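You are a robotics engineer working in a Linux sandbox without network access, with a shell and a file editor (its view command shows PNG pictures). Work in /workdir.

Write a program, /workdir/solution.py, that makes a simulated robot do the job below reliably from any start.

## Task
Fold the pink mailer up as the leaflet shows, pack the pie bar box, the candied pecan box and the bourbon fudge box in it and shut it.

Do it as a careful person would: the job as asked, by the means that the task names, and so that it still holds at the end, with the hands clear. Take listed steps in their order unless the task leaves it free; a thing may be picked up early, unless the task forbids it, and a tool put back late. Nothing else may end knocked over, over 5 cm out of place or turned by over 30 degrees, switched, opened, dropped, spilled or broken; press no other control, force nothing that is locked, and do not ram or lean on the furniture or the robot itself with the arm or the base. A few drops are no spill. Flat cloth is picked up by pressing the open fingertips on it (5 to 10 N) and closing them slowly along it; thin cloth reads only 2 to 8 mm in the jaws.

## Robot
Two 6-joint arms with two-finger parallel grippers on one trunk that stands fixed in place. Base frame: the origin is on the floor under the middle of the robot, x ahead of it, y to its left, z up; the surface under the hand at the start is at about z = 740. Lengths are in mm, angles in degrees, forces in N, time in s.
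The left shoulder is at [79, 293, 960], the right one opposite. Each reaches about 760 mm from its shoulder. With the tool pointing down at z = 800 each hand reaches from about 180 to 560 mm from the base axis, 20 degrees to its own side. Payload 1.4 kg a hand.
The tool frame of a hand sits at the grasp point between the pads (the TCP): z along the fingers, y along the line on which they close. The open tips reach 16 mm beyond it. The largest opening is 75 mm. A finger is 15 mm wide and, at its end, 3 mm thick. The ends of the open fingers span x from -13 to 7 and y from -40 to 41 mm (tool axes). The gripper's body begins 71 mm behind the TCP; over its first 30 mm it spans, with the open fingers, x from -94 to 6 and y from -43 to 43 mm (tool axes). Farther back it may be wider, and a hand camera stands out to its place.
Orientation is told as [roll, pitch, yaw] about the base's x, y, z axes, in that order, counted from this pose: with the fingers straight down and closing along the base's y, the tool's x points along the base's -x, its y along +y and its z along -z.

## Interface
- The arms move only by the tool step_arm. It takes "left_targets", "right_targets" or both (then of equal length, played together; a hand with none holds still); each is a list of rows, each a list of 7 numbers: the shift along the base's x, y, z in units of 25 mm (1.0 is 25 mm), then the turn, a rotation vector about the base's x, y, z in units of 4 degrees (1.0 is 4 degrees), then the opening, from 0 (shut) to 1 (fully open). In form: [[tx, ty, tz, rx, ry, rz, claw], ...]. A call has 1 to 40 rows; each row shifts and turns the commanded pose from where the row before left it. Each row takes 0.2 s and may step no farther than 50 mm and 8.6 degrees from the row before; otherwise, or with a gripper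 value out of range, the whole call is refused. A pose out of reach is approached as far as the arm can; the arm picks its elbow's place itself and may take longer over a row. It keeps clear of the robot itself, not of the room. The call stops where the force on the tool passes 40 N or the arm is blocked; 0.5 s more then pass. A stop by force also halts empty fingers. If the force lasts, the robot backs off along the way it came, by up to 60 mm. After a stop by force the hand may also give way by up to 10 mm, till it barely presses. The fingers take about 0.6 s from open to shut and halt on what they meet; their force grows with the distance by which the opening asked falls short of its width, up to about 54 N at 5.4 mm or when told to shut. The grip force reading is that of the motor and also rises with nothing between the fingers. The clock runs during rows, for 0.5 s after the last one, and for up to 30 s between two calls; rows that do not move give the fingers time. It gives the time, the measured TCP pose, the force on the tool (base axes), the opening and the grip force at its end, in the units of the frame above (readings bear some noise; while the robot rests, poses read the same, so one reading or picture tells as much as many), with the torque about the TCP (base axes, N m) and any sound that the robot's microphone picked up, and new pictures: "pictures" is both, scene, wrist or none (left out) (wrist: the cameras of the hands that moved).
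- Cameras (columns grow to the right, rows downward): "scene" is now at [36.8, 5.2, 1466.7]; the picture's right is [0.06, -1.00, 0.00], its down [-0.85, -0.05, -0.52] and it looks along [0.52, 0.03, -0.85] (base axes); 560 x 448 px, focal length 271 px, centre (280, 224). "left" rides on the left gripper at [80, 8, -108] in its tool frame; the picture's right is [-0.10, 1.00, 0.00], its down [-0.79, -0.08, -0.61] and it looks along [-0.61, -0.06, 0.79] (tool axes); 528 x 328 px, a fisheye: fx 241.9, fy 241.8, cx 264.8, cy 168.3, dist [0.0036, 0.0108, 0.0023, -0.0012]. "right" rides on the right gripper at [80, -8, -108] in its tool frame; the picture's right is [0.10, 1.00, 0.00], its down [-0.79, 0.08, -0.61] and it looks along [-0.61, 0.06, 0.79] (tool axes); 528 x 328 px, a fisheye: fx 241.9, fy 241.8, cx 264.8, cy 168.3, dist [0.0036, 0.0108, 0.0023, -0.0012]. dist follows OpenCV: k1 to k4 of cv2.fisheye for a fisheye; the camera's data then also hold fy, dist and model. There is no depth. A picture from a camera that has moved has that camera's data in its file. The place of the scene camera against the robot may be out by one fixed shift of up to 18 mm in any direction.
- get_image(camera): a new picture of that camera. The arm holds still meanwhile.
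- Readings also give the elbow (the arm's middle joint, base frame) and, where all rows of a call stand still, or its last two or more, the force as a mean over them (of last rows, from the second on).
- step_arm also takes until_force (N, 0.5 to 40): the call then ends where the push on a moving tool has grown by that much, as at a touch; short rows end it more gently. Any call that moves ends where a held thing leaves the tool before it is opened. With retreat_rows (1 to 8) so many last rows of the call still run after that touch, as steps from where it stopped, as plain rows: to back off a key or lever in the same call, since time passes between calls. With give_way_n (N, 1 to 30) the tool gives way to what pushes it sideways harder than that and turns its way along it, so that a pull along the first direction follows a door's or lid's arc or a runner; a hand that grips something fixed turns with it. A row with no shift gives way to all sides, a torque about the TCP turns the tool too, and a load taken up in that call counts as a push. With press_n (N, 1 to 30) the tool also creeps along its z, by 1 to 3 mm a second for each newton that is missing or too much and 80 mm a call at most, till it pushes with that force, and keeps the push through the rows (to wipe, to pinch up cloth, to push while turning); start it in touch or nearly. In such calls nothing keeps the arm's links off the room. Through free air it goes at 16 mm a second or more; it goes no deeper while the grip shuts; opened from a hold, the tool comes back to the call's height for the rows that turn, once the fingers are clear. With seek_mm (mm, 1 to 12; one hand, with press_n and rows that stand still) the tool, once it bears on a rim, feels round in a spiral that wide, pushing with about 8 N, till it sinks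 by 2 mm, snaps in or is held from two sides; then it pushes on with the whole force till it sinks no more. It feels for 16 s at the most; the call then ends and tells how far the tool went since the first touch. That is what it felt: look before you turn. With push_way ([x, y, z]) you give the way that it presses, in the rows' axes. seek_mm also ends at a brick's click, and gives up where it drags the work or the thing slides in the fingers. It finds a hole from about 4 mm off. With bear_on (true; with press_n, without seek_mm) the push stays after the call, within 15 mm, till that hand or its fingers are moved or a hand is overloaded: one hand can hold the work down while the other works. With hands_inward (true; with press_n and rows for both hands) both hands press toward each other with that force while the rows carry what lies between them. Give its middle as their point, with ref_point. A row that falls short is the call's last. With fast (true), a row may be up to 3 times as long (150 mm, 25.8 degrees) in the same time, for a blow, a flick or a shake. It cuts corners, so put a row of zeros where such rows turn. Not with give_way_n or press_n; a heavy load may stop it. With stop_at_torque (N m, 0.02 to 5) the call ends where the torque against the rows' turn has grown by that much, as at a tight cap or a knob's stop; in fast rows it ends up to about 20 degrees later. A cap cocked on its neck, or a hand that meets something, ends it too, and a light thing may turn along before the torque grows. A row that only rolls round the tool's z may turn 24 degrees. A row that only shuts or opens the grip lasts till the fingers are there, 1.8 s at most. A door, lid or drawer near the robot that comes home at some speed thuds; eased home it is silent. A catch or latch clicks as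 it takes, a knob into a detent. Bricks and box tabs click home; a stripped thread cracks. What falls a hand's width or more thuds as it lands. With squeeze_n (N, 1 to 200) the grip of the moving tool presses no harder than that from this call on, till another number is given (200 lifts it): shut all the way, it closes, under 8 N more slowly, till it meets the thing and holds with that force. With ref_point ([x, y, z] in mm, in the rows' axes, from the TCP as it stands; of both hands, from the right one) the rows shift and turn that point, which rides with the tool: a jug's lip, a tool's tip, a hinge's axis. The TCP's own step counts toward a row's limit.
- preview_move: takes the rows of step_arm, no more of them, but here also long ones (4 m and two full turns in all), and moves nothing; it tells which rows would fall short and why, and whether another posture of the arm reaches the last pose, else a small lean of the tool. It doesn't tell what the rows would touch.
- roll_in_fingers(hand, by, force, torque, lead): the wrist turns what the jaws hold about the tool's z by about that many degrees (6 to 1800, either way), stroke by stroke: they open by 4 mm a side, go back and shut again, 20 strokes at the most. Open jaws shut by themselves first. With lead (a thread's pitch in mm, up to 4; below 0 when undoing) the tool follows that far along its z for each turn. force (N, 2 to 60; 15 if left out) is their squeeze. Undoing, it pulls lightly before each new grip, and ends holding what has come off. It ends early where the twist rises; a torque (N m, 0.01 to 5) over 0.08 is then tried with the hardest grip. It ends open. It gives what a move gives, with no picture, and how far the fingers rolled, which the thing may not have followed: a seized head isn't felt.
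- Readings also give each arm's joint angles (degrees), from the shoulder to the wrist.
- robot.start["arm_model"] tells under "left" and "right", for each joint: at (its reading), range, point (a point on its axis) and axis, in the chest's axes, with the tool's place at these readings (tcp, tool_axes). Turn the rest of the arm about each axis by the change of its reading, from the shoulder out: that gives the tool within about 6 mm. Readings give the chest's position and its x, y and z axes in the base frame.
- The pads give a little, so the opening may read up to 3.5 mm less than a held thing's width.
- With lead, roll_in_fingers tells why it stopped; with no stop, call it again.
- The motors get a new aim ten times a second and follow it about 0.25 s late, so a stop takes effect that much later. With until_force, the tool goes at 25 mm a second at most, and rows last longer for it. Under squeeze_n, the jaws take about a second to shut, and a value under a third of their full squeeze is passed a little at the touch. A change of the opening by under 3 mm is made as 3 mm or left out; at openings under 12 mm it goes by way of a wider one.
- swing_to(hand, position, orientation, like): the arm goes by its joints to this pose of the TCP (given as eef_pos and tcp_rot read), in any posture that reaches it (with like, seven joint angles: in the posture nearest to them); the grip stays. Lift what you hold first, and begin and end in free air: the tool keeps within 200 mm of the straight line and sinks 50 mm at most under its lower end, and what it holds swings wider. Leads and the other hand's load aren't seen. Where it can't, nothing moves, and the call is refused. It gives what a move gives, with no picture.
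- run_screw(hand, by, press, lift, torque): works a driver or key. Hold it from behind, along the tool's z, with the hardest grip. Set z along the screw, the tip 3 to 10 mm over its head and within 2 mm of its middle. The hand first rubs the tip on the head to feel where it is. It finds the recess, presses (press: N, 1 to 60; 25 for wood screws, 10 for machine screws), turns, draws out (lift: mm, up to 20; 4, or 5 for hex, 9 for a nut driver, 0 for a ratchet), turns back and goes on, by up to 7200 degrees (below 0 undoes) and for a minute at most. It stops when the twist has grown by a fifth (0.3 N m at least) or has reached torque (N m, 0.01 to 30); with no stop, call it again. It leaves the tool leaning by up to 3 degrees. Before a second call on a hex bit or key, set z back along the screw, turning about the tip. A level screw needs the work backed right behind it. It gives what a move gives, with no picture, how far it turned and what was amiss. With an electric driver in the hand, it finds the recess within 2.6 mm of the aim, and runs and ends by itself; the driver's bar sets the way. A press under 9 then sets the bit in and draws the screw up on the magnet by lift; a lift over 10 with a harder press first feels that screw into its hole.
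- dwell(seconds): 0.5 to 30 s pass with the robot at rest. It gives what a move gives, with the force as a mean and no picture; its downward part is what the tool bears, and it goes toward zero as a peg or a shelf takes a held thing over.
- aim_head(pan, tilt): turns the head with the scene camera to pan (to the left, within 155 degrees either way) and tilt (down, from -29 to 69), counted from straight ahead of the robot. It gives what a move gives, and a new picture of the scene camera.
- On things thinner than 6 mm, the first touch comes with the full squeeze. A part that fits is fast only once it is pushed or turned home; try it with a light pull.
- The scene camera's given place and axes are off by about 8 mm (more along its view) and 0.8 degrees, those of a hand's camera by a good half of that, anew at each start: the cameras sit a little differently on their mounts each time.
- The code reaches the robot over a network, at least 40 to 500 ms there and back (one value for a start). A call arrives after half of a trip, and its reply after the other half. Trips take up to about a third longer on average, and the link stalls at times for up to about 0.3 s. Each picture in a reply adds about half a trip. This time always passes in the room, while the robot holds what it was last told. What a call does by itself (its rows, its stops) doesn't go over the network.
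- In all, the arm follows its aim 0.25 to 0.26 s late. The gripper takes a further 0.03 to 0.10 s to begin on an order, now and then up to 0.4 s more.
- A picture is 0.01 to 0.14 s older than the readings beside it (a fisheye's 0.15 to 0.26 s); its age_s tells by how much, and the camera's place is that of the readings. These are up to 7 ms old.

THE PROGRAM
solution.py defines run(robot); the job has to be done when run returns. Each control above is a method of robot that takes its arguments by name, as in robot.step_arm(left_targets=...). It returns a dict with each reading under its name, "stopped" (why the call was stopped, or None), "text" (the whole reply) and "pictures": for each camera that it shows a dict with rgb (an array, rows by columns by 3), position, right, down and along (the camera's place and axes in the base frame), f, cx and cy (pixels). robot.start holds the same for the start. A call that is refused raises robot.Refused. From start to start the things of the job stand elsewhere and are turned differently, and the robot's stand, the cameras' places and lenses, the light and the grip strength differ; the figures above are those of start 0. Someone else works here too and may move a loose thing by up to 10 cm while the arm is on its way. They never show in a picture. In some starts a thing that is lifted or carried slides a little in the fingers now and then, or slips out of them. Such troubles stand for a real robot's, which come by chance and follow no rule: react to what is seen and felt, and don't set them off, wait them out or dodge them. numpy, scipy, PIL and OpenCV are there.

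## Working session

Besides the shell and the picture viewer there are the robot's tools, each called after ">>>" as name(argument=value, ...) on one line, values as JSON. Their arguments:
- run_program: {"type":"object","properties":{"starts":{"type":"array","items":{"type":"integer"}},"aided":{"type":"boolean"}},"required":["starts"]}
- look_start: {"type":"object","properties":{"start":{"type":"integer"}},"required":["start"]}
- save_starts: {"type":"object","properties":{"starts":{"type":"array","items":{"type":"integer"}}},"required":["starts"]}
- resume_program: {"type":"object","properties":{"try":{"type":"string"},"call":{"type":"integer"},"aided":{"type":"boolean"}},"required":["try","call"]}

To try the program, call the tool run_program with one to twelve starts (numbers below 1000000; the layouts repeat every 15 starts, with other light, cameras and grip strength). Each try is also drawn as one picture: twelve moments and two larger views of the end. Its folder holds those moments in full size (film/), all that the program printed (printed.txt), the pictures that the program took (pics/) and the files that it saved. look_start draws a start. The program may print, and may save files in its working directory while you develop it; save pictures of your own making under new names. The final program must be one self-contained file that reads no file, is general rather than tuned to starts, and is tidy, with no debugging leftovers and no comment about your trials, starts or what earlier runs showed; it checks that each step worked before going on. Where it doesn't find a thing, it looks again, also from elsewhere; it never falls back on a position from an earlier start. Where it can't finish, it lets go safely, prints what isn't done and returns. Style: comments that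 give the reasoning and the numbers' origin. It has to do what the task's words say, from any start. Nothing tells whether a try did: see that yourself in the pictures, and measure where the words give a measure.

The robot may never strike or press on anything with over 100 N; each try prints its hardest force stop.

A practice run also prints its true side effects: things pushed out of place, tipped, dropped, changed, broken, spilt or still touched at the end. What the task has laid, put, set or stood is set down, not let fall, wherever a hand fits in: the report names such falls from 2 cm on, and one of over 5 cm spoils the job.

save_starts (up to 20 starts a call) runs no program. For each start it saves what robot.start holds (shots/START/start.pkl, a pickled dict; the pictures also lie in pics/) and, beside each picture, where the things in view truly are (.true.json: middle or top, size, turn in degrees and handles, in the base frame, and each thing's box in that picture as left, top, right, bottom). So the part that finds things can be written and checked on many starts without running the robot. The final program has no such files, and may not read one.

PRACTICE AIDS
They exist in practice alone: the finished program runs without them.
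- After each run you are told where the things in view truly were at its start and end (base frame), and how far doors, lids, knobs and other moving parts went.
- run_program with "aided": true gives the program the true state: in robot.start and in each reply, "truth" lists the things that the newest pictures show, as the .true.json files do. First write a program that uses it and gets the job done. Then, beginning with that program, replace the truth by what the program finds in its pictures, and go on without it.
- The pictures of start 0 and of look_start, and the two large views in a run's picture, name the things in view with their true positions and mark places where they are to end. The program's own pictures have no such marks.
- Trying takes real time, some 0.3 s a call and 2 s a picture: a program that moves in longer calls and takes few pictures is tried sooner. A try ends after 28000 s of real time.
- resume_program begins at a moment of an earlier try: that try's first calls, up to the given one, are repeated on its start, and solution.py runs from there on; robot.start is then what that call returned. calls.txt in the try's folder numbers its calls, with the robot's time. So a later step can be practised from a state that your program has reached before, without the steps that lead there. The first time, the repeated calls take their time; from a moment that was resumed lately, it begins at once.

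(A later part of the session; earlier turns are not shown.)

```bash
cd /workdir && cat src/p5.py src/p6.py
```

```text
# -------------------------------------------------------------------------------------- folding
# The creases are far stiffer than the card is heavy, so one hand holds the mailer down while the other folds.
# A crease springs back to about 0.55 * (farthest angle - 8 degrees), so each is bent well past its goal.
# Places are in the box frame and follow from PANELS: the floor's creases lie at X = +-64 and Y = +-103, the lid's
# at X = 127 and 251, and the walls are 63 mm high. A fresh crease takes about 0.25 N m, which is 5 N at the 45 mm
# lever of a fingertip; a holding hand presses three times as hard. The leans keep each gripper's body and camera
# off the table, the standing panels and the other arm.
# Each step names in bot.bending the creases that are to be measured, and enters in bot.box the angles it expects.


class Arc:
    """The swing of a flap about a hinge point, from direction out (0 degrees) toward direction up (90)."""

    def __init__(self, hinge, out, up=UP):
        self.hinge, self.out, self.up = V(*hinge), V(*out), V(*up)

    def along(self, t):
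        return self.out * cos(t) + self.up * sin(t)

    def onward(self, t):
        return self.up * cos(t) - self.out * sin(t)

    def at(self, t, r, behind=0):
        return self.hinge + r * self.along(t) - behind * self.onward(t)


def hold(bot, s, x, y, R, force, pull=0):
    """Presses a shut hand on the card at (x, y). It touches first: loaded in the air, it would swerve."""
    z = CARD + 6 * abs(R[2, 0])         # a corner of the 12 mm wide tip touches first
    via(bot, s, bot.way((x, y, 25), R))
    via(bot, s, bot.way((x, y, z), R, F=-2 * UP), step=10, hold=1)
    x, y, _ = bot.box.from_base(bot.tip(s))
    via(bot, s, bot.way((x, y, z), R, F=(pull, 0, -force)), step=8)
    bot.grip_point = bot.tip(s)


def follow(bot, s):
    """The holding hand yields sideways, and the mailer goes with it."""
    bot.box.state[:2] += (bot.tip(s) - bot.grip_point)[:2]
    bot.grip_point = bot.tip(s)


def lifted(bot, s, *heights):
    """Waypoints straight above a hand. A first one of a few millimetres takes the load off before it moves on."""
    return [bot.here(s).but(z * UP) for z in heights]


def hold_floor(bot, s, x=6, tilt=20):
    """Holds the mailer by its floor, leaning so as to clear the front wall, the lid and the other hand."""
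    R = lean(s, tilt, 32)
    via(bot, s, *[bot.way((x, s * y, z), R) for x, y, z in ((-45, 110, 150), (-35, tilt + 15, 110), (-10, tilt, 60))],
        step=35)
    hold(bot, s, x, s * tilt, R, 17)


def leave_floor(bot, s, tilt=20):
    R = lean(s, tilt, 32)
    via(bot, s, *lifted(bot, s, 3), bot.way((-10, s * tilt, 60), R), bot.way((-38, s * (tilt + 15), 120), R),
        bot.way((-45, s * 150, 160), R))


def hold_front(bot, s, angle=91):
    """Holds the mailer down by its front wall and keeps that at this angle. The hand leans far out, or its
    wrist would push the tuck flap, and with it the back wall, away."""
    def way(angle, down=0):
        return front_grip(bot.box.but(front=angle), s * 50, -s * 90, -s * 48, 44).but(F=-down * UP)

    seize(bot, s, way(bot.box['front']), 200)
    via(bot, s, way(angle, 3), way(angle, 13), step=6, turn=3, hold=1)


def leave_front(bot, s):
    via(bot, s, *lifted(bot, s, 2))
    let_go(bot, s)


def tuck_gap(box):
    """Height of the tuck flap's edge over the table."""
    return box.on('tuck', 308, 0, -CARD / 2)[2]


def prise_lid(bot):
    """No finger gets under the flat blank. So one is pushed against the tuck flap's edge and lifts it by
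    friction until the lid's crease keeps a few degrees."""
    bot.bending = ('lid',)
    R = yawed(-10) @ lean(-1, 9, 10)
    hold_R = lean(1, 25, 8)
    bot.go({1: bot.way((100, -10, 50), hold_R), -1: bot.way((320, 0, 40), R, 44, -1)}, step=35, turn=8)
    hold(bot, 1, 102, -10, hold_R, 17, pull=-3)
    push = 9

    def way(p, F=(0, 0, 0)):
        return bot.way(p, R, 44, -1, F)

    via(bot, -1, way((319, 0, 15)))
    via(bot, -1, way((319, 0, 0), (0, 0, -7)), step=6, hold=1)
    via(bot, -1, way((304, 0, 0), (-5, 0, -8)), way((303, 0, 0), (-push, 0, -11)), step=5, hold=1)
    x = bot.box.from_base(bot.tip(-1, -1))[0]
    if x < 290:
        raise Failed('the fingertip did not catch the edge')
    arc = Arc((np.clip(x, 298, 308) - 181, 0, 0), (1, 0, 0))
    for step, angles in ((5, (0, 5, 10)), (8, (17, 24, 31))):
        via(bot, -1, *[way(arc.at(t, 181), -push * arc.along(t) + 1.7 * min(1, t / 8) * arc.onward(t)) for t in angles],
            step=step)
    via(bot, -1, way(arc.at(31, 186) + 5 * UP), way(arc.at(31, 210) + 5 * UP), step=12)
    via(bot, 1, *lifted(bot, 1, 3, 50))
    bot.box['lid'] = 4


def crease_tuck(bot):
    """Gets a finger under the tuck flap and creases it: raised, it is the ramp that lets a finger under the lid."""
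    bot.bending = ('tuck', 'lid')
    arc = Arc((251, 0, 1), (1, 0, 0))
    z = np.clip(tuck_gap(bot.box) - 4, 6, 9)

    def way(t, load=1):
        R = lean(-1, np.interp(t, [30, 112], [52, 40]), 8)
        F = 6 * arc.onward(t) - np.interp(t, [100, 120], [0, 2]) * arc.along(t)
        return bot.way(arc.at(t, 42, 2), R, 44, -1, load * F)

    R, hold_R = lean(-1, 52, 8), lean(1, 25, 8)
    bot.go({1: bot.way((100, -10, 50), hold_R), -1: bot.way((335, 0, 40), R, 44, -1)}, step=35, turn=8)
    hold(bot, 1, 102, -10, hold_R, 10)
    via(bot, -1, bot.way((325, 0, z), R, 44, -1), bot.way((295, 0, z), R, 44, -1), step=12)
    via(bot, 1, *lifted(bot, 1, 3, 25))
    hold(bot, 1, 200, 0, lean(1, 48, 10), 16)
    via(bot, -1, *[way(t) for t in np.linspace(15, 112, 7)], step=12, hold=1)
    via(bot, -1, way(95, 0), way(75, 0), bot.way((300, 0, 45), R, 44, -1), bot.way((330, 0, 90), R, 44, -1), step=15)
    via(bot, 1, *lifted(bot, 1, 3, 50))
    bot.box['tuck'] = 57


def under_lid(t):
    """Tool axes for the right finger under the lid while that stands at t degrees."""
    return (yawed(np.interp(t, [90, 130], [-18, 0]))
            @ lean(-1, np.interp(t, [5, 30, 80, 150], [52, 72, 62, 22]), np.interp(t, [90, 150], [0, 12])))


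def crease_front(bot):
    """Holds the front wall down and lifts all the rest by the lid, so that the wall rests raised afterwards."""
    bot.bending = ('front', 'back', 'lid')
    arc, hold_R = Arc((-64, -15, 1), (1, 0, 0)), lean(1, 25, 8)
    bot.go({1: bot.way((-86, -10, 40), hold_R), -1: bot.way((320, -15, 60), under_lid(0))}, step=35, turn=8)
    hold(bot, 1, -86, -10, hold_R, 15)
    via(bot, -1, *[bot.way((x, -15, z), under_lid(0)) for x, z in ((290, 20), (275, 8), (245, 8))])
    lift = ((2, 303), (5, 294), (10, 290), (20, 288), (30, 280), (40, 265), (50, 250), (58, 240))
    via(bot, -1, *[bot.way(arc.at(t, r), under_lid(t), F=arc.onward(t)) for t, r in lift], step=12, hold=1)
    via(bot, -1, *[bot.way(arc.at(t, r), under_lid(t)) for t, r in ((45, 262), (30, 285), (15, 300), (8, 320))],
        bot.way((310, -15, 50), under_lid(0)), bot.way((330, -15, 100), under_lid(0)), step=30)
    via(bot, 1, *lifted(bot, 1, 3, 50))
    bot.box = bot.box.but(front=16, lid=8)


def raise_walls(bot):
    """Folds the front wall over onto the floor and, while the left finger stays on it as the holder, the back
    wall likewise. Bent to 160 degrees they spring back to about upright.

    As the holder the left hand lies low, since the lid comes down on it. Both fingers let go together, so that
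    the walls' pushes cancel and the mailer stays where it is."""
    bot.bending = ('front', 'back', 'lid', 'tuck')
    front, back = Arc((-64, 25, 1), (-1, 0, 0)), Arc((64, 0, 1), (1, 0, 0))
    low = lean(1, 66, 10)

    def left(t, load=1., R=None):
        F = 5 * front.onward(t) - np.interp(t, [100, 120, 150], [0, 2, 1]) * front.along(t)
        p = front.at(t, 47, np.interp(t, [110, 140], [2, 4]))
        if R is not None:
            return bot.way(p, R, F=load * F)
        R = lean(1, np.interp(t, [30, 118, 150], [52, 38, 42]), 10)
        return bot.way(p, R, np.interp(t, [112, 140], [44, 0]), 1, load * F)

    def right(t, load=1.):
        r = np.interp(t, [58, 82, 112], [165, 88, 56])      # the finger slides from the lid down to the wall
        F = 300 / r * back.onward(t) - np.interp(t, [105, 125, 150], [0, 1.5, 1]) * back.along(t)
        return bot.way(back.at(t, r, 4), under_lid(t), F=load * F)

    R, hold_R = lean(1, 52, 10), lean(-1, 42, 12)
    bot.go({1: bot.way((-150, 25, 50), R, 44, 1),
            -1: [bot.way((170, -15, 140), hold_R), bot.way((60, -15, 70), hold_R)]}, step=35)
    hold(bot, -1, 10, -5, hold_R, 19, pull=-4)
    via(bot, 1, bot.way((-142, 25, 8), R, 44, 1), bot.way((-116, 25, 8), R, 44, 1), step=12)
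    via(bot, 1, *[left(t) for t in (20, 35, 50, 66, 81, 97, 112, 126, 140, 152)], step=10, hold=1)
    via(bot, 1, left(162, 3.6), step=6, hold=2)
    via(bot, 1, left(155, 2.6, low), step=6, turn=3)
    follow(bot, -1)
    via(bot, -1, *lifted(bot, -1, 3), bot.way((60, 0, 70), hold_R),
        *[bot.way((x, 0, z), under_lid(0)) for x, z in ((290, 110), (320, 60))], hold=2)
    bot.resync(-1)
    via(bot, -1, *[bot.way((x, 0, z), under_lid(0)) for x, z in ((290, 20), (275, 8), (245, 8))])
    via(bot, -1, *[right(t) for t in (4, 12, 24, 36, 47, 58, 64, 70, 76, 82)], step=14, hold=1)
    via(bot, -1, *[right(t) for t in (92, 102, 112, 120, 132, 142, 152)], step=12, hold=1)
    via(bot, -1, right(163, 3), step=6, hold=25)        # a crease that is held for some seconds keeps more
    bot.go({1: [left(t, 0, low) for t in (150, 135, 120, 102, 85)] + [bot.way((-150, 15, 70), low)],
            -1: [right(t, 0) for t in (145, 125, 110, 95, 79)] + [right(79, 0).but(bot.box.axes @ V(70, 0, 10))]},
           step=12)
    bot.box = bot.box.but(front=92, back=90, lid=0, tuck=48)
    for side in HAND.values():
        bot.box[side + ' front ear'], bot.box[side + ' back ear'] = -33, -22       # the floor bent them back


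def fold_ear(bot, s, end):
    """Sweeps the ear on side s of the front (end = -1) or back wall (1) to about 155 degrees.

    If its wall tips inward the ear digs into the side flap. So the finger pushes low, and the holding hand
    keeps the front wall, which is the softer one, at 80 degrees."""
    wall = 'front' if end < 0 else 'back'
    name = f'{HAND[s]} {wall} ear'
    bot.bending = (name, wall)
    w, start = 82 if end < 0 else min(90, bot.box[wall] + 6), min(bot.box[name], 0)
    arc = Arc((end * (64 + 13 * cos(w)), s * 100, 3 + 13 * sin(w)), (0, s, 0), (-end * sin(w), 0, cos(w)))

    def R(t):
        return yawed(s * (15 if end < 0 else np.interp(t, [0, 70, 150], [12, 22, 40]))) @ lean(s, 54)

    def way(t, load=2):
        p = arc.at(t, 44, np.interp(t, [0, 60, 120], [9, 5, 7])) + np.interp(t, [100, 150], [0, 5]) * UP
        return bot.way(p, R(t), F=load * arc.onward(t))

    if end < 0:
        hold_front(bot, -s, w)
        entry, leave = [(-115, 190, 140), (-115, 178, 40)], leave_front
    else:
        hold_floor(bot, -s)
        entry, leave = [(20, 215, 120), (30, 194, 30), (108, 182, 18)], leave_floor
    # The outstretched arm lags, so it pauses beside the ear's end; a cut corner would bring it before the ear.
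    via(bot, s, *[bot.way((x, s * y, z), R(0)) for x, y, z in entry], hold=2)
    via(bot, s, bot.way(arc.at(start, 44) + (end * 32, 0, 0), R(0)),
        *[way(t) for t in (start, 20, 40, 60, 80, 100, 120, 140, 158 + 5 * end)], step=12, hold=3)
    # A folded ear lies over the card in every view, so the finger has to tell whether it came through.
    swept = np.linalg.norm(bot.tip(s) - bot.target[s].p) < 20
    via(bot, s, *[way(t, 0) for t in (140, 120, 100, 80)], bot.way((end * 20, s * 150, 30), R(80)),
        bot.way((0, s * 200, 110), R(0)), step=18)
    leave(bot, -s)
    bot.box[name] = 85 if swept else 35


def crease_side(bot, s):
    """Rolls the mailer by its front wall onto side s, so that the table bends the side flap up at its root."""
    bot.bending = (HAND[s] + ' outer',)
    box = bot.box
    grip, hinge = front_grip(box, s * 55, -s * 90, 0), box.to_base((0, s * 103, 0))

    def way(a):
        Q = box.axes @ rv(-s * a, 0, 0) @ box.axes.T
        return Way(hinge + Q @ (grip.p - hinge) + min(a, 30) / 2 * UP, Q @ grip.R)

    seize(bot, s, grip, 200)
    via(bot, s, *[way(a) for a in (15, 30, 45, 60)], step=15, turn=5, hold=2)
    via(bot, s, *[way(a) for a in (45, 30, 15, 0)], step=15, turn=5, hold=1)
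    let_go(bot, s)
    box[HAND[s] + ' outer'] = 20


def right_back_wall(bot, s):
    """Draws the back ear down to the floor, which brings its wall upright. Folding the ears has left the wall
    leaning, and the ear then stands so high that the inner wall cannot roll over it."""
    R, ear = square(s, 0, 46), HAND[s] + ' back ear'
    start = bot.way(bot.box.on(ear, 108, s * 134, 0), R, 34)
    swing = bot.box.but(back=92).on(ear, 108, s * 134, 0) - bot.box.on(ear, 108, s * 134, 0)
    clear = start.but(-90 * start.R[:, 2])
    via(bot, s, clear, start, step=20)
    via(bot, s, start.but(w=0), hold=4, squeeze_n=10)
    via(bot, s, start.but(bot.box.axes @ swing, w=0, F=5 * bot.box.axes @ unit(swing)), step=5, hold=8)
    here = bot.here(s).but(w=34)
    via(bot, s, here, here, clear, squeeze_n=200)


def roll_side(bot, s):
    """Stands the side wall up and rolls its inner wall over the ears until both tabs click into the floor.

    The other hand keeps the front wall upright, so that its end stops the side wall at 90 degrees; that would
    pass a leaning wall and lever the ears inward. The lower finger keeps the outer wall upright while the upper
    one folds the inner wall over; then both pinch the double wall lightly and slide down it."""
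    arc, side = Arc((-6, s * 103, 1), (0, s, 0)), HAND[s]
    bot.bending = (side + ' outer',)

    def R(tilt):
        return square(s, tilt, np.interp(tilt, [16, 31], [35, 32]))

    def outside(tilt, w, z, push, lift=0):
        return bot.way((-4, s * 105, z), R(tilt), w, s, (0, -s * push, lift))

    def astride(w, z, down=0):
        return bot.way((-4, s * 99, z), R(0), w, F=-down * UP)

    def set_side(outer, top, inner):
        angles = {'outer': outer, 'top': top, 'inner': inner, 'front ear': 90, 'back ear': 90}
        bot.box = bot.box.but(front=89, back=87, **{f'{side} {name}': a for name, a in angles.items()})

    hold_front(bot, -s)
    if bot.box['back'] < 86:
        right_back_wall(bot, s)
    clicks = bot.clicks
    via(bot, s, bot.way((-15, s * 275, 120), R(30)), *[bot.way((-6, s * y, 15), R(55)) for y in (262, 215)])
    lift = ((12, 100, 55, 0), (30, 100, 55, 0), (50, 96, 57, 15), (70, 90, 60, 34), (88, 87, 62, 36))
    via(bot, s, *[bot.way(arc.at(t, r, 2), R(tilt), w, -s, 1.5 * arc.onward(t)) for t, r, tilt, w in lift],
        step=12, hold=1)
    set_side(55, 38, 72)        # as the wall would spring back
    # Of the two creases, 7 mm apart, the first must fold all the way before the second yields; afterwards nothing
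    # can bend it farther. So the upper fingertip bears only 17 mm beyond them at first.
    via(bot, s, outside(62, 36, 52, 6, -3), step=6, hold=1)
    via(bot, s, outside(56, 41, 42, 6, -7), outside(50, 40, 32, 6, -9), outside(47, 39, 29, 6, -10),
        step=5, turn=3, hold=3)
    via(bot, s, outside(40, 45, 29, 6, -6), outside(31, 50, 29, 6, -3), step=6, turn=3, hold=1)
    via(bot, s, outside(24, 50, 26, 5, -2), outside(16, 46, 19, 5, -2), outside(8, 42, 13, 5, -4), step=6, turn=3)
    for squeeze in (13, 17, 13, 21):
        if bot.width(s) > 10.5:         # the finished double wall is 10 mm thick
            # The tabs scrape over the floor for the last 20 degrees. Friction locks the wall against any push but
            # one at its very foot.
            via(bot, s, outside(2, 36, 9, 4, -4), step=6, turn=3, hold=1)
            via(bot, s, outside(0, 24, 9, 3), outside(0, 12, 11, 2, 1), astride(0, 13), step=4, hold=3, squeeze_n=200)
        via(bot, s, astride(17, 15), astride(17, 33), step=8)
        via(bot, s, astride(0, 33), hold=3, squeeze_n=200)
        if bot.width(s) < 10.5:
            via(bot, s, astride(0, 28, 9), astride(0, 20, 13), step=4, hold=2, squeeze_n=squeeze)
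        if bot.clicks - clicks >= 2:
            break
    if bot.clicks > clicks:
        bot.latched.add(s)
        set_side(90, 83, 97)
    here = bot.here(s).but(w=36)
    via(bot, s, here, here, bot.way((-45, s * 99, 100), R(0), 36), bot.way((-50, s * 190, 150), R(15)),
        step=15, squeeze_n=200)
    leave_front(bot, -s)


def open_lid(bot):
    """Bends the lid back so that it rests about 25 degrees beyond upright and leaves room for the hands."""
    bot.bending = ('lid', 'tuck')
    R = lean(1, 12, 42)
    hold_front(bot, -1)
    via(bot, 1, bot.way((-50, 150, 130), R), bot.way((-10, 45, 105), R))
    via(bot, 1, *[bot.way((x, 42, z), R) for x, z in ((50, 105), (100, 122), (145, 108))], step=15, hold=8)
    via(bot, 1, bot.way((90, 42, 125), R), bot.way((-15, 45, 125), R), bot.way((-50, 150, 140), R))
    leave_front(bot, -1)
    bot.box['lid'] = -24


def fold_wing(bot, s):
    """Folds a lid wing flat onto the lid between the jaws; it springs back to a little over 90 degrees.

    The lid's crease is softer than the wing's, and the lid gives way until its tuck flap leans on the holding hand.
    To ease that, the finger is rolled at first so that it bears low on the wing."""
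    name, box = HAND[s] + ' wing', bot.box.but(lid=7)
    bot.bending = (name, 'lid')
    behind = -28 + min(0, bot.box['lid'] - 7)

    def way(y, ahead, w, push=(0, 0), yaw=0):
        R = yawed(s * yaw) @ rv(0, 12 + 1.5 * yaw, 0) @ lean(s, 66, 0, 90)
        p = box.on('lid', 189 - yaw / 2, s * y, ahead)
        return bot.way(p, R, w, 1 if R[0, 1] < 0 else -1, (-push[0], -s * push[1], 0))

    clear = bot.way((20, s * 200, 150), lean(s, 45, 15, 45))
    hold_floor(bot, -s, -5, 8)
    via(bot, s, clear, way(185, -25, 0, yaw=20), way(165, behind, 0, yaw=20), way(132, behind, 0, yaw=20))
    via(bot, s, way(132, -8, 0, (2, 0), 20), way(130, 7, 6, (3, 1), 18), way(124, 22, 24, (3, 1.5), 12),
        way(113, 32, 50, (1.5, 2), 5), way(100, 34, 64, (0, 2)), way(82, 33, 64, (0, 2)), step=12, hold=1)
    via(bot, s, way(80, 35, 38, (0, 2)), way(70, 27, 30, (0, 2)), way(66, 15, 18, (0, 1)), way(65, 2, 0),
        step=12, hold=9)
    via(bot, s, way(66, 20, 30), way(80, 33, 60), way(105, 33, 64), way(160, 33, 64), clear, step=14)
    leave_floor(bot, -s, 8)
    bot.box[name] = 95


# ------------------------------------------------------------------------- packing and shutting
# The goods lie side by side, lengthwise from front to back. The jaws cannot come near the side walls, so the
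# first two are laid near the middle and spread apart; the third goes between them. The wings come down at
# Y = 86 to 92, which leaves a gap of about 62 mm.


def middle_gap(bot):
    """Middle and width of the free strip between two packed goods."""
    low, high = sorted((good_corners(pose)[:, 1] for pose in bot.packed.values()), key=np.mean)
    return (low.max() + high.min()) / 2, high.min() - low.max()


def look_inside(bot, name):
    """A good that left the jaws on its way and is not on the table may have fallen into the mailer."""
    pose = find_good(look_from(bot, post), name, bot.box, inside=True) if name in bot.brought else None
    if pose is not None:
        pose = V(*bot.box.from_base(V(*pose[:2], TABLE))[:2], wrap(2 * (pose[2] - bot.box.pose[2])) / 2)
    if pose is None or (abs(good_corners(pose)[:, :2]) > (75, 110)).any():
        raise Failed(f'the {name} box is not to be seen')
    bot.packed[name] = pose


def pack(bot, name):
    """Lays a good in the mailer. It is there if the jaws still held it when it touched down on the floor."""
    locate_goods(bot, [other for other in GOODS if other not in bot.packed])
    if name not in bot.goods:
        return look_inside(bot, name)
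    held = pick(bot, name, (30, 24, 34))        # with these leans the hand fits between front wall and lid
    if held is None:
        return park(bot, name)
    s, fwd = held
    bot.brought.add(name)
    if len(bot.packed) == 2:
        y = middle_gap(bot)[0]
    else:
        y = 32 * (-np.sign(sum(pose[1] for pose in bot.packed.values())) or s)

    def way(x, y, z, w=0):
        return grip_way(s, V(*bot.box.to_base((x, y, 0))[:2], bot.box.pose[2]), fwd, TABLE + CARD + z).but(w=w)

    # The good stays low as long as it can, lest it slip, and passes ahead of the wing.
    path = [way(20, s * 195, 35), way(-8, s * 165, 78), way(-15, y, 78), way(0, y, 72)]
    try:
        convey(bot, s, *path, way(0, y, 30), step=20)
        for aside_by in (6, -12, None):         # if it lands on a neighbour, it is tried 6 mm to either side
            if lower(bot, s, way(0, y, 0)):
                break
            if aside_by is None:
                bot.packed = {other: pose * (1, .8, 1) for other, pose in bot.packed.items()}       # spread anew
                raise Failed('the good came down on something')
            convey(bot, s, way(0, y, 30), way(0, y := y + aside_by, 30), step=8)
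    except Failed:
        if holds_good(bot, s):
            convey(bot, s, bot.here(s).but((path[-1].p[2] - bot.tip(s)[2]) * UP), path[1], step=20)
            lay_aside(bot, name, s, fwd)
        raise
    bot.packed[name] = V(0, y, 0)
    here = bot.here(s).but(w=53)
    via(bot, s, here, here, here, here.but(25 * UP), way(-5, y, 80, 53), way(-45, y, 115, 53),
        way(-45, s * 200, 140, 53), step=15, squeeze_n=200)


def spread(bot, last):
    """Opens the jaws between the first two goods and so pushes them toward the sides.

    The hand that will bring the last good does it, so that its error is the same both times. Leaning fingers
    are a wedge in plan and turn the goods, so it stands as upright as the lid allows."""
    s = 1 if bot.goods.get(last, V(0, 0))[1] > 0 else -1
    y, R = middle_gap(bot)[0], lean(s, 0, 13)

    def way(y, z, w=0):
        return bot.way((-6, y, z), R, w)

    above = [bot.way((-60, s * 200, 150), R), bot.way((-60, y, 125), R), bot.way((-25, y, 90), R)]
    via(bot, s, *above, way(y, 35))
    via(bot, s, way(y, 9), way(y / 2, 9, 16), way(0, 9, 32), way(0, 9, 47), step=8, hold=2)
    via(bot, s, way(0, 9, 38), way(0, 35, 38), *above[::-1])
    bot.packed = {name: V(0, 53 * np.sign(pose[1] - y), 0) for name, pose in bot.packed.items()}


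def shut(bot):
    """Shuts the lid with the left jaws astride the tuck flap's crease while the right hand backs the mailer.

    The front finger curls the tuck flap to 115 degrees, where it meets the wings and clears the front wall; the
    other finger bears on the lid. Then the jaws turn with the lid until the flap is behind the front wall. They
    stay narrow: if the flap's edge came to bear on the finger's face, the lid would jam."""
    bot.bending = ('lid', 'tuck')

    def straddle(lid, tuck, r=44, push=2, onward=0):
        box, tilt = bot.box.but(lid=lid, tuck=tuck), np.interp(lid, [-27, 20, 45, 70], [34, 26, 22, 36])
        p, (Rs, _) = box.on('tuck', 251 + r, 20, -2.5), box.but((0, 0, 0)).frames()
        shutting, curling = (Rs[NAMES.index(name), :, 2] for name in ('lid', 'tuck'))
        w = (box.on('lid', 200, 20, -4) - p) @ shutting / (V(cos(tilt), 0, sin(tilt)) @ shutting)
        return bot.way(p, square(1, tilt, 25), np.clip(w, 40, 75), 1, push * curling + onward * shutting)

    def press(lid, tilt, w, force):
        return bot.way(bot.box.but(lid=lid).on('lid', 205, 20, -2.5), square(1, tilt, 25), w, -1, -force * UP)

    R = lean(-1, 58, 15)
    via(bot, -1, bot.way((220, 20, 150), R), bot.way((135, 20, 48), R), bot.way((80, 20, 38), R))
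    via(bot, -1, bot.way((64, 20, 38), R), step=6, hold=1)
    lid, tuck = bot.box['lid'], bot.box['tuck']
    first = straddle(lid, tuck, push=0)
    wide = first.but(w=min(75, first.w + 16))
    via(bot, 1, *[wide.but(bot.box.axes @ V(x, 0, z)) for x, z in ((-125, 35), (-5, 35), (5, 0))])
    curl = [straddle(a, max(t, tuck)) for a, t in ((-10, 50), (0, 60), (12, 75), (20, 88)) if a > lid]
    via(bot, 1, straddle(lid, tuck), *curl, straddle(max(lid, 28), 104), step=10, hold=1)
    via(bot, 1, straddle(40, 114, 41, 2.5, 1), straddle(50, 116, 39, 2.5, 2), step=8, hold=2, pictures='both')
    seen = bot.box.but(lid=45, tuck=116)
    scan_creases(list(bot.views().values()), seen, ['lid'])
    followed = seen['lid'] > 37         # a wing that lands on its side wall stops the lid at about 30 degrees
    if followed:
        via(bot, 1, straddle(60, 116, 37, 2.5, 3), straddle(69, 116, 36, 2.5, 3), step=8, turn=3, hold=1)
        via(bot, 1, press(72, 22, 46, 3), press(76, 6, 58, 4), step=6, turn=3, hold=1)
        via(bot, 1, press(83, -5, 60, 5), press(180 - bot.box['back'], -10, 60, 7), step=5, turn=3, hold=30)
        # The cameras can hardly tell the last ten degrees. The tips' midpoint ends 70 mm over the table on a shut
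        # lid, and about 80 mm where a flap is caught.
        bot.lid_home = bot.tip(1)[2] < TABLE + 75
    else:
        via(bot, 1, straddle(28, 104), straddle(12, 80), straddle(0, 65).but(w=75), step=12)
    top = max(TABLE + 235 - bot.tip(1)[2], 30)
    bot.go({1: lifted(bot, 1, 4, top), -1: [bot.way((x, 20, z), R) for x, z in ((90, 40), (160, 110))]}, step=12)
    bot.box = bot.box.but(lid=90, tuck=90) if followed else bot.box.but(lid=12, tuck=62)

# ------------------------------------------------------------------------------------- the job


def next_step(bot):
    """The first thing that the measured state still lacks: (function, its arguments, pose that it needs)."""
    box = bot.box
    flat_sides = [s for s, side in HAND.items() if box[side + ' outer'] < 35]       # a raised one hides its ears
    if len(flat_sides) == 2 and min(box['front'], box['back']) < 45:
        if box['tuck'] < 30:
            return (prise_lid if tuck_gap(box) < 8 else crease_tuck), (), ACROSS
        return (crease_front if box['front'] < 9 else raise_walls), (), ACROSS
    for s in flat_sides:
        for end, wall in ((-1, 'front'), (1, 'back')):
            if box[f'{HAND[s]} {wall} ear'] < 55:
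                return fold_ear, (s, end), AHEAD
    for s in (-1, 1):
        outer = box[HAND[s] + ' outer']
        if outer < (75 if s in bot.latched else 85):        # unlatched, a side wall springs back to about 55 degrees
            return (crease_side if outer < 10 else roll_side), (s,), AHEAD
    if len(bot.packed) < len(GOODS):
        for s, side in HAND.items():
            if box[side + ' wing'] < 80 and not bot.packed:
                return fold_wing, (s,), NEAR + (0, 0, s * 4)
        if box['lid'] > -13:
            return open_lid, (), NEAR
        name = next(name for name in GOODS if name not in bot.packed)
        return (spread if len(bot.packed) == 2 and middle_gap(bot)[1] < 52 else pack), (name,), NEAR
    if not bot.lid_home or box['lid'] < 70:       # with its tuck flap outside, the lid springs back to 55 degrees
        return shut, (), SHUT
    return None


def work(bot):
    """Does step after step, each from the pose that it needs, and measures the mailer after each."""
    while (step := next_step(bot)) is not None:
        action, arguments, pose = step
        box, what = bot.box, (action.__name__, *arguments)
        # Lying across, the blank just fits between the robot's plate and the leaflet.
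        tolerance = V(13 if pose is ACROSS else 20, 20, 6)
        if pose is AHEAD and bot.tries[what] == 2:      # these steps are at the end of the arms' reach
            tolerance /= 2
        moving = (abs(V(*(box.pose - pose)[:2], wrap(box.pose[2] - pose[2]))) > tolerance).any()
        if moving:
            what, action, arguments = ('move for', *what), drag if box['front'] < 45 else carry, (pose,)
        bot.tries[what] += 1
        if bot.tries[what] > (12 if moving else 6):     # a half turn of the mailer takes up to four moves
            raise Failed(' '.join(map(str, what)) + ' did not work')
        bot.station, bot.bending = pose[2], ()
        in_doubt = bot.tries[what] > 1 and not moving
        try:
            action(bot, *arguments)
        except Failed:
            withdraw(bot)
            in_doubt = True
        survey(bot, in_doubt)


def undone(bot):
    """The parts of the job that are left, in words."""
    folded = bot.packed or min(bot.box[side + ' wing'] for side in HAND.values()) >= 80
    packing = [f'packing the {name} box' for name in GOODS if name not in bot.packed]
    return ', '.join(([] if folded else ['folding the mailer']) + packing + ['shutting the lid'])


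def run(robot):
    """Does the job, or lets go and tells what is left of it."""
    bot = Bot(robot)
    try:
        for needed in (7, 6, 5):
            try:
                calibrate(bot, needed)
                break
            except Failed:
                if needed == 5:
                    raise
        clear_table(bot)
        survey(bot)
        work(bot)
    except Exception as reason:         # whatever it was, the hands must end clear
        withdraw(bot)
        print(f'Not done: {undone(bot)} ({reason}).')
```

View /workdir/tmp/a.png

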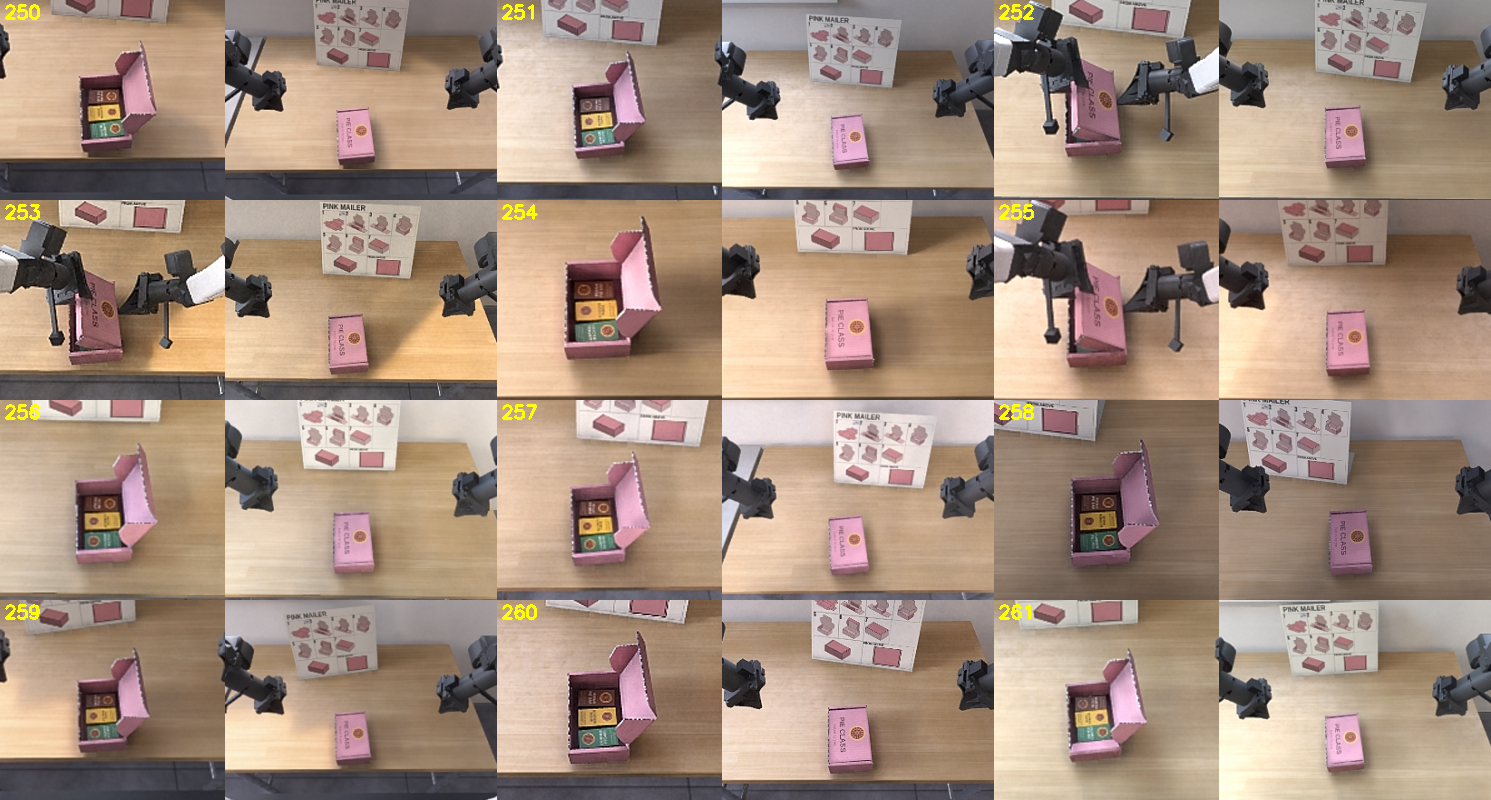

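```bash
cd /workdir && ls runs/103_start261 && head -c 1500 runs/103_start261/calls.txt; echo; grep -n -i -E "click|stop|thud" runs/103_start261/calls.txt | cut -c1-260 | head -50; ls runs/103_start261/pics | wc -l
```

```text
calls.txt
film
film.png
pics
printed.txt
solution.py
1 3.2 s step_arm
2 4.4 s aim_head
3 10.0 s step_arm
4 12.7 s step_arm
5 15.0 s step_arm
6 18.5 s step_arm
7 20.6 s step_arm
8 23.0 s step_arm
9 25.3 s step_arm
10 28.6 s step_arm
11 31.5 s step_arm
12 34.8 s step_arm
13 37.1 s step_arm
14 40.0 s step_arm
15 43.9 s step_arm
16 50.2 s step_arm
17 51.7 s aim_head
18 53.5 s aim_head
19 55.0 s aim_head
20 62.4 s step_arm
21 66.9 s step_arm
22 70.4 s step_arm
23 71.5 s step_arm
24 74.0 s step_arm
25 76.5 s step_arm
26 78.8 s step_arm
27 80.7 s step_arm
28 82.1 s aim_head
29 84.0 s aim_head
30 85.5 s aim_head
31 91.9 s step_arm
32 93.6 s aim_head
33 95.8 s aim_head
34 97.6 s aim_head
35 102.2 s step_arm
36 106.8 s step_arm
37 110.3 s step_arm
38 111.4 s step_arm
39 114.2 s step_arm
40 116.6 s step_arm
41 118.9 s step_arm
42 121.6 s step_arm
43 123.0 s aim_head
44 124.8 s aim_head
45 126.4 s aim_head
46 138.6 s step_arm
47 143.9 s step_arm
48 147.9 s step_arm
49 149.4 s aim_head
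50 151.2 s aim_head
51 152.8 s aim_head
52 164.1 s step_arm
53 169.4 s step_arm
54 172.9 s step_arm
55 174.3 s aim_head
56 176.2 s aim_head
57 177.7 s aim_head
58 184.4 s step_arm
59 186.2 s swing_to
60 189.2 s step_arm
61 190.9 s step_arm
62 199.6 s step_arm
63 201.5 s step_arm
64 204.6 s step_arm
65 209.0 s step_arm
66 210.7 s step_arm
67 223.6 s step_arm
68 225.3 s step_arm
69 228.4 s step_arm
70 232.4 s step_arm
71 234.1 s step_arm
72 243.5 s step_arm
73 245.4 s step_arm
74 248.6 s step_arm
75 250.4 s swing_to
76 253.3 s step_arm
77 255.0 s step_arm
78 25
348
```

```bash
cd /workdir && cat src/p3.py
```

```text
# --------------------------------------------------------------------------------------- motion

STIFFNESS = V(300, 350, 400, 13, 15, 9)     # of the joints' servos, N m / rad, measured by pressing on the table


class Failed(Exception):
    """A step did not go as it should; the hands back out and the state is measured anew."""


class Bot:
    """The robot in calibrated coordinates, with what is known of the mailer and the goods."""

    def __init__(self, robot):
        self.robot, self.reply = robot, robot.start
        self.arm = {s: Arm(robot.start, hand) for s, hand in HAND.items()}
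        self.mount = {s: np.zeros(6) for s in (1, -1, 0)}       # each camera's shift and turn; 0 is the head's
        self.box = Box()
        self.station = 0            # the box's yaw for which the tool axes given to way() hold as they are
        self.clicks = 0
        self.aim = {s: self.read_pose(s) for s in HAND}
        self.opening = {s: min(75., self.width(s)) for s in HAND}
        self.target = {s: self.here(s) for s in HAND}
        self.busy = 1               # the hand that moved last
        self.grip_point = None      # where the holding fingertip was when the box's place was last updated
        self.bending = ()           # the creases that the present step works on
        self.bent = set()           # those that any step has worked on; the others cannot but be flat
        self.goods = {}             # poses of the goods on the table
        self.brought = set()        # the goods that have been carried toward the mailer
        self.packed = {}            # poses, in the box frame, of those that lie in it
        self.latched = set()        # the sides whose tabs were heard to click
        self.lid_home = False       # whether the lid was felt to go all the way down
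        self.tries = collections.Counter()

    def read(self, s, name):
        return np.array(self.reply[f'{HAND[s]}_{name}'], float)

    def read_pose(self, s):
        """TCP and tool axes as the robot reads them."""
        turn = Rotation.from_euler('xyz', self.read(s, 'tcp_rot'), degrees=True).as_matrix()
        return self.read(s, 'eef_pos'), turn @ DOWNWARD

    def joints(self, s):
        return self.read(s, 'joint angles')[self.arm[s].used]

    def width(self, s):
        return float(self.read(s, 'width'))

    def pose(self, s):
        """TCP and tool axes, corrected by the calibration."""
        return self.arm[s].shifted(*self.read_pose(s), self.joints(s), self.arm[s].offsets)

    def tip(self, s, finger=0):
        p, R = self.pose(s)
        return p + R @ (TIP + V(0, finger * self.width(s) / 2, 0))

    def here(self, s):
        """The waypoint at which a hand is now."""
        return Way(self.tip(s), self.pose(s)[1], self.opening[s])

    def way(self, p, R, w=0., finger=0, F=(0, 0, 0)):
        """A waypoint whose place and force are given in the box frame."""
        return Way(self.box.to_base(p), yawed(self.box.pose[2] - self.station) @ R, w, finger, self.box.axes @ V(*F))

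    def order(self, s, way):
        """The pose to command for a waypoint: beyond it by as much as the soft joints yield to its force."""
        arm = self.arm[s]
        q, _ = arm.ik(way.tcp(), way.R, self.joints(s))
        _, _, points, axes = arm.fk(q)
        torque = np.cross(axes, (way.p - points) / 1000) @ way.F
        return arm.shifted(way.tcp(), way.R, q, np.degrees(torque / STIFFNESS) - arm.offsets)

    def go(self, ways, step=25, turn=6, hold=0, may_stop=False, **options):
        """Moves the hands through their waypoints ({side: Way or list}) together, a row at most step mm and
        turn degrees, then holds for so many rows. Raises Failed on a stop unless may_stop."""
        ways = {s: w if isinstance(w, list) else [w] for s, w in ways.items()}
        rows, legs = {s: [] for s in ways}, []
        self.busy = list(ways)[-1]
        for k in range(max(map(len, ways.values()))):
            leg = {s: w[min(k, len(w) - 1)] for s, w in ways.items()}
            moves = {}
            for s, way in leg.items():
                p, R = self.order(s, way)
                moves[s] = (p - self.aim[s][0], to_rv(R @ self.aim[s][1].T), self.opening[s], way.w)
                self.aim[s], self.opening[s] = (p, R), way.w
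            n = max(int(max(np.linalg.norm(d) / step, np.linalg.norm(r) / turn)) + 1 for d, r, _, _ in moves.values())
            for s, (d, r, w0, w1) in moves.items():
                rows[s] += [[*d / n / 25, *r / n / 4, (w0 + (w1 - w0) * (i + 1) / n) / 75] for i in range(n)]
            legs += [leg] * n
        for s in rows:
            rows[s] += [[0] * 6 + [self.opening[s] / 75]] * hold
        legs += legs[-1:] * hold
        for first in range(0, len(legs), 40):
            call = {HAND[s] + '_targets': [[*map(float, row[:6]), float(np.clip(row[6], 0, 1))]
                                           for row in rows[s][first:first + 40]] for s in rows}
            call.update({k: v for k, v in options.items() if k != 'pictures' or first + 40 >= len(legs)})
            self.reply = self.robot.step_arm(**call)
            self.clicks += self.reply['text'].count('click')
            stopped = self.reply['stopped'] or ('out of reach' if 'out of reach' in self.reply['text'] else '')
            done = min(first + 40, len(legs))
            if stopped:
                row = re.search(r'row (\d+)', self.reply['stopped'] or self.reply['text'])
                done = min(done, first + int(row.group(1))) if row else done
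            self.target.update(legs[done - 1])
            if stopped:
                self.opening.update({s: 75 * rows[s][done - 1][6] for s in rows})
                break
        if not stopped:
            return True
        # After a stop the robot takes the poses that it has reached as its commands.
        for s in HAND if self.reply['stopped'] else ways:
            self.aim[s] = self.read_pose(s)
        if 'held thing' in stopped and not may_stop:
            # A flap that slips from between the jaws ends a call too; it is no obstacle.
            rest = [leg for k, leg in enumerate(legs[done - 1:]) if k == 0 or leg is not legs[done + k - 2]]
            ways = {s: [leg.get(s, self.target[s]) for leg in rest] for s in HAND}
            return self.go(ways, step, turn, hold, **options)
        if not may_stop:
            raise Failed(stopped)
        return False

    def resync(self, *sides):
        """Rows are relative, and a stop leaves the command some millimetres from where it is reckoned to be.
        A swing to the reckoned pose makes it exact again. These hands must be at rest in free air."""
        for s in sides:
            (p, R), (p1, R1) = self.aim[s], self.read_pose(s)
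            if np.linalg.norm(p - p1) > 3 or np.linalg.norm(to_rv(R @ R1.T)) > .9:     # more than friction leaves
                angles = Rotation.from_matrix(R @ DOWNWARD).as_euler('xyz', degrees=True)
                with contextlib.suppress(self.robot.Refused):
                    self.reply = self.robot.swing_to(hand=HAND[s], position=p.tolist(), orientation=angles.tolist(),
                                                     like=self.read(s, 'joint angles').tolist())

    def camera(self, s, picture):
        """Calibrated place and axes of the head's camera (s = 0) or of a hand's."""
        p = V(*picture['position'])
        R = Rotation.from_matrix(np.array([picture[k] for k in ('right', 'down', 'along')]).T).as_matrix()
        if s:
            (p0, R0), (p1, R1) = self.read_pose(s), self.pose(s)
            p, R = p1 + R1 @ R0.T @ (p - p0), R1 @ R0.T @ R
        return p + R @ self.mount[s][:3], R @ rv(*self.mount[s][3:])

    def views(self):
        """The pictures of the last reply, {0: head, 1: left, -1: right}, with the robot masked out."""
        views = {}
        for s, name in ((0, 'scene'), *HAND.items()):
            picture = self.reply['pictures'].get(name)
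            if picture is not None:
                views[s] = View(picture, *self.camera(s, picture))
                solids = [] if s else [PLATE]
                for k, arm in self.arm.items():
                    solids += arm_solids(arm, self.joints(k) + arm.offsets, self.width(k), k == s)
                views[s].hide(solids)
        return views
```

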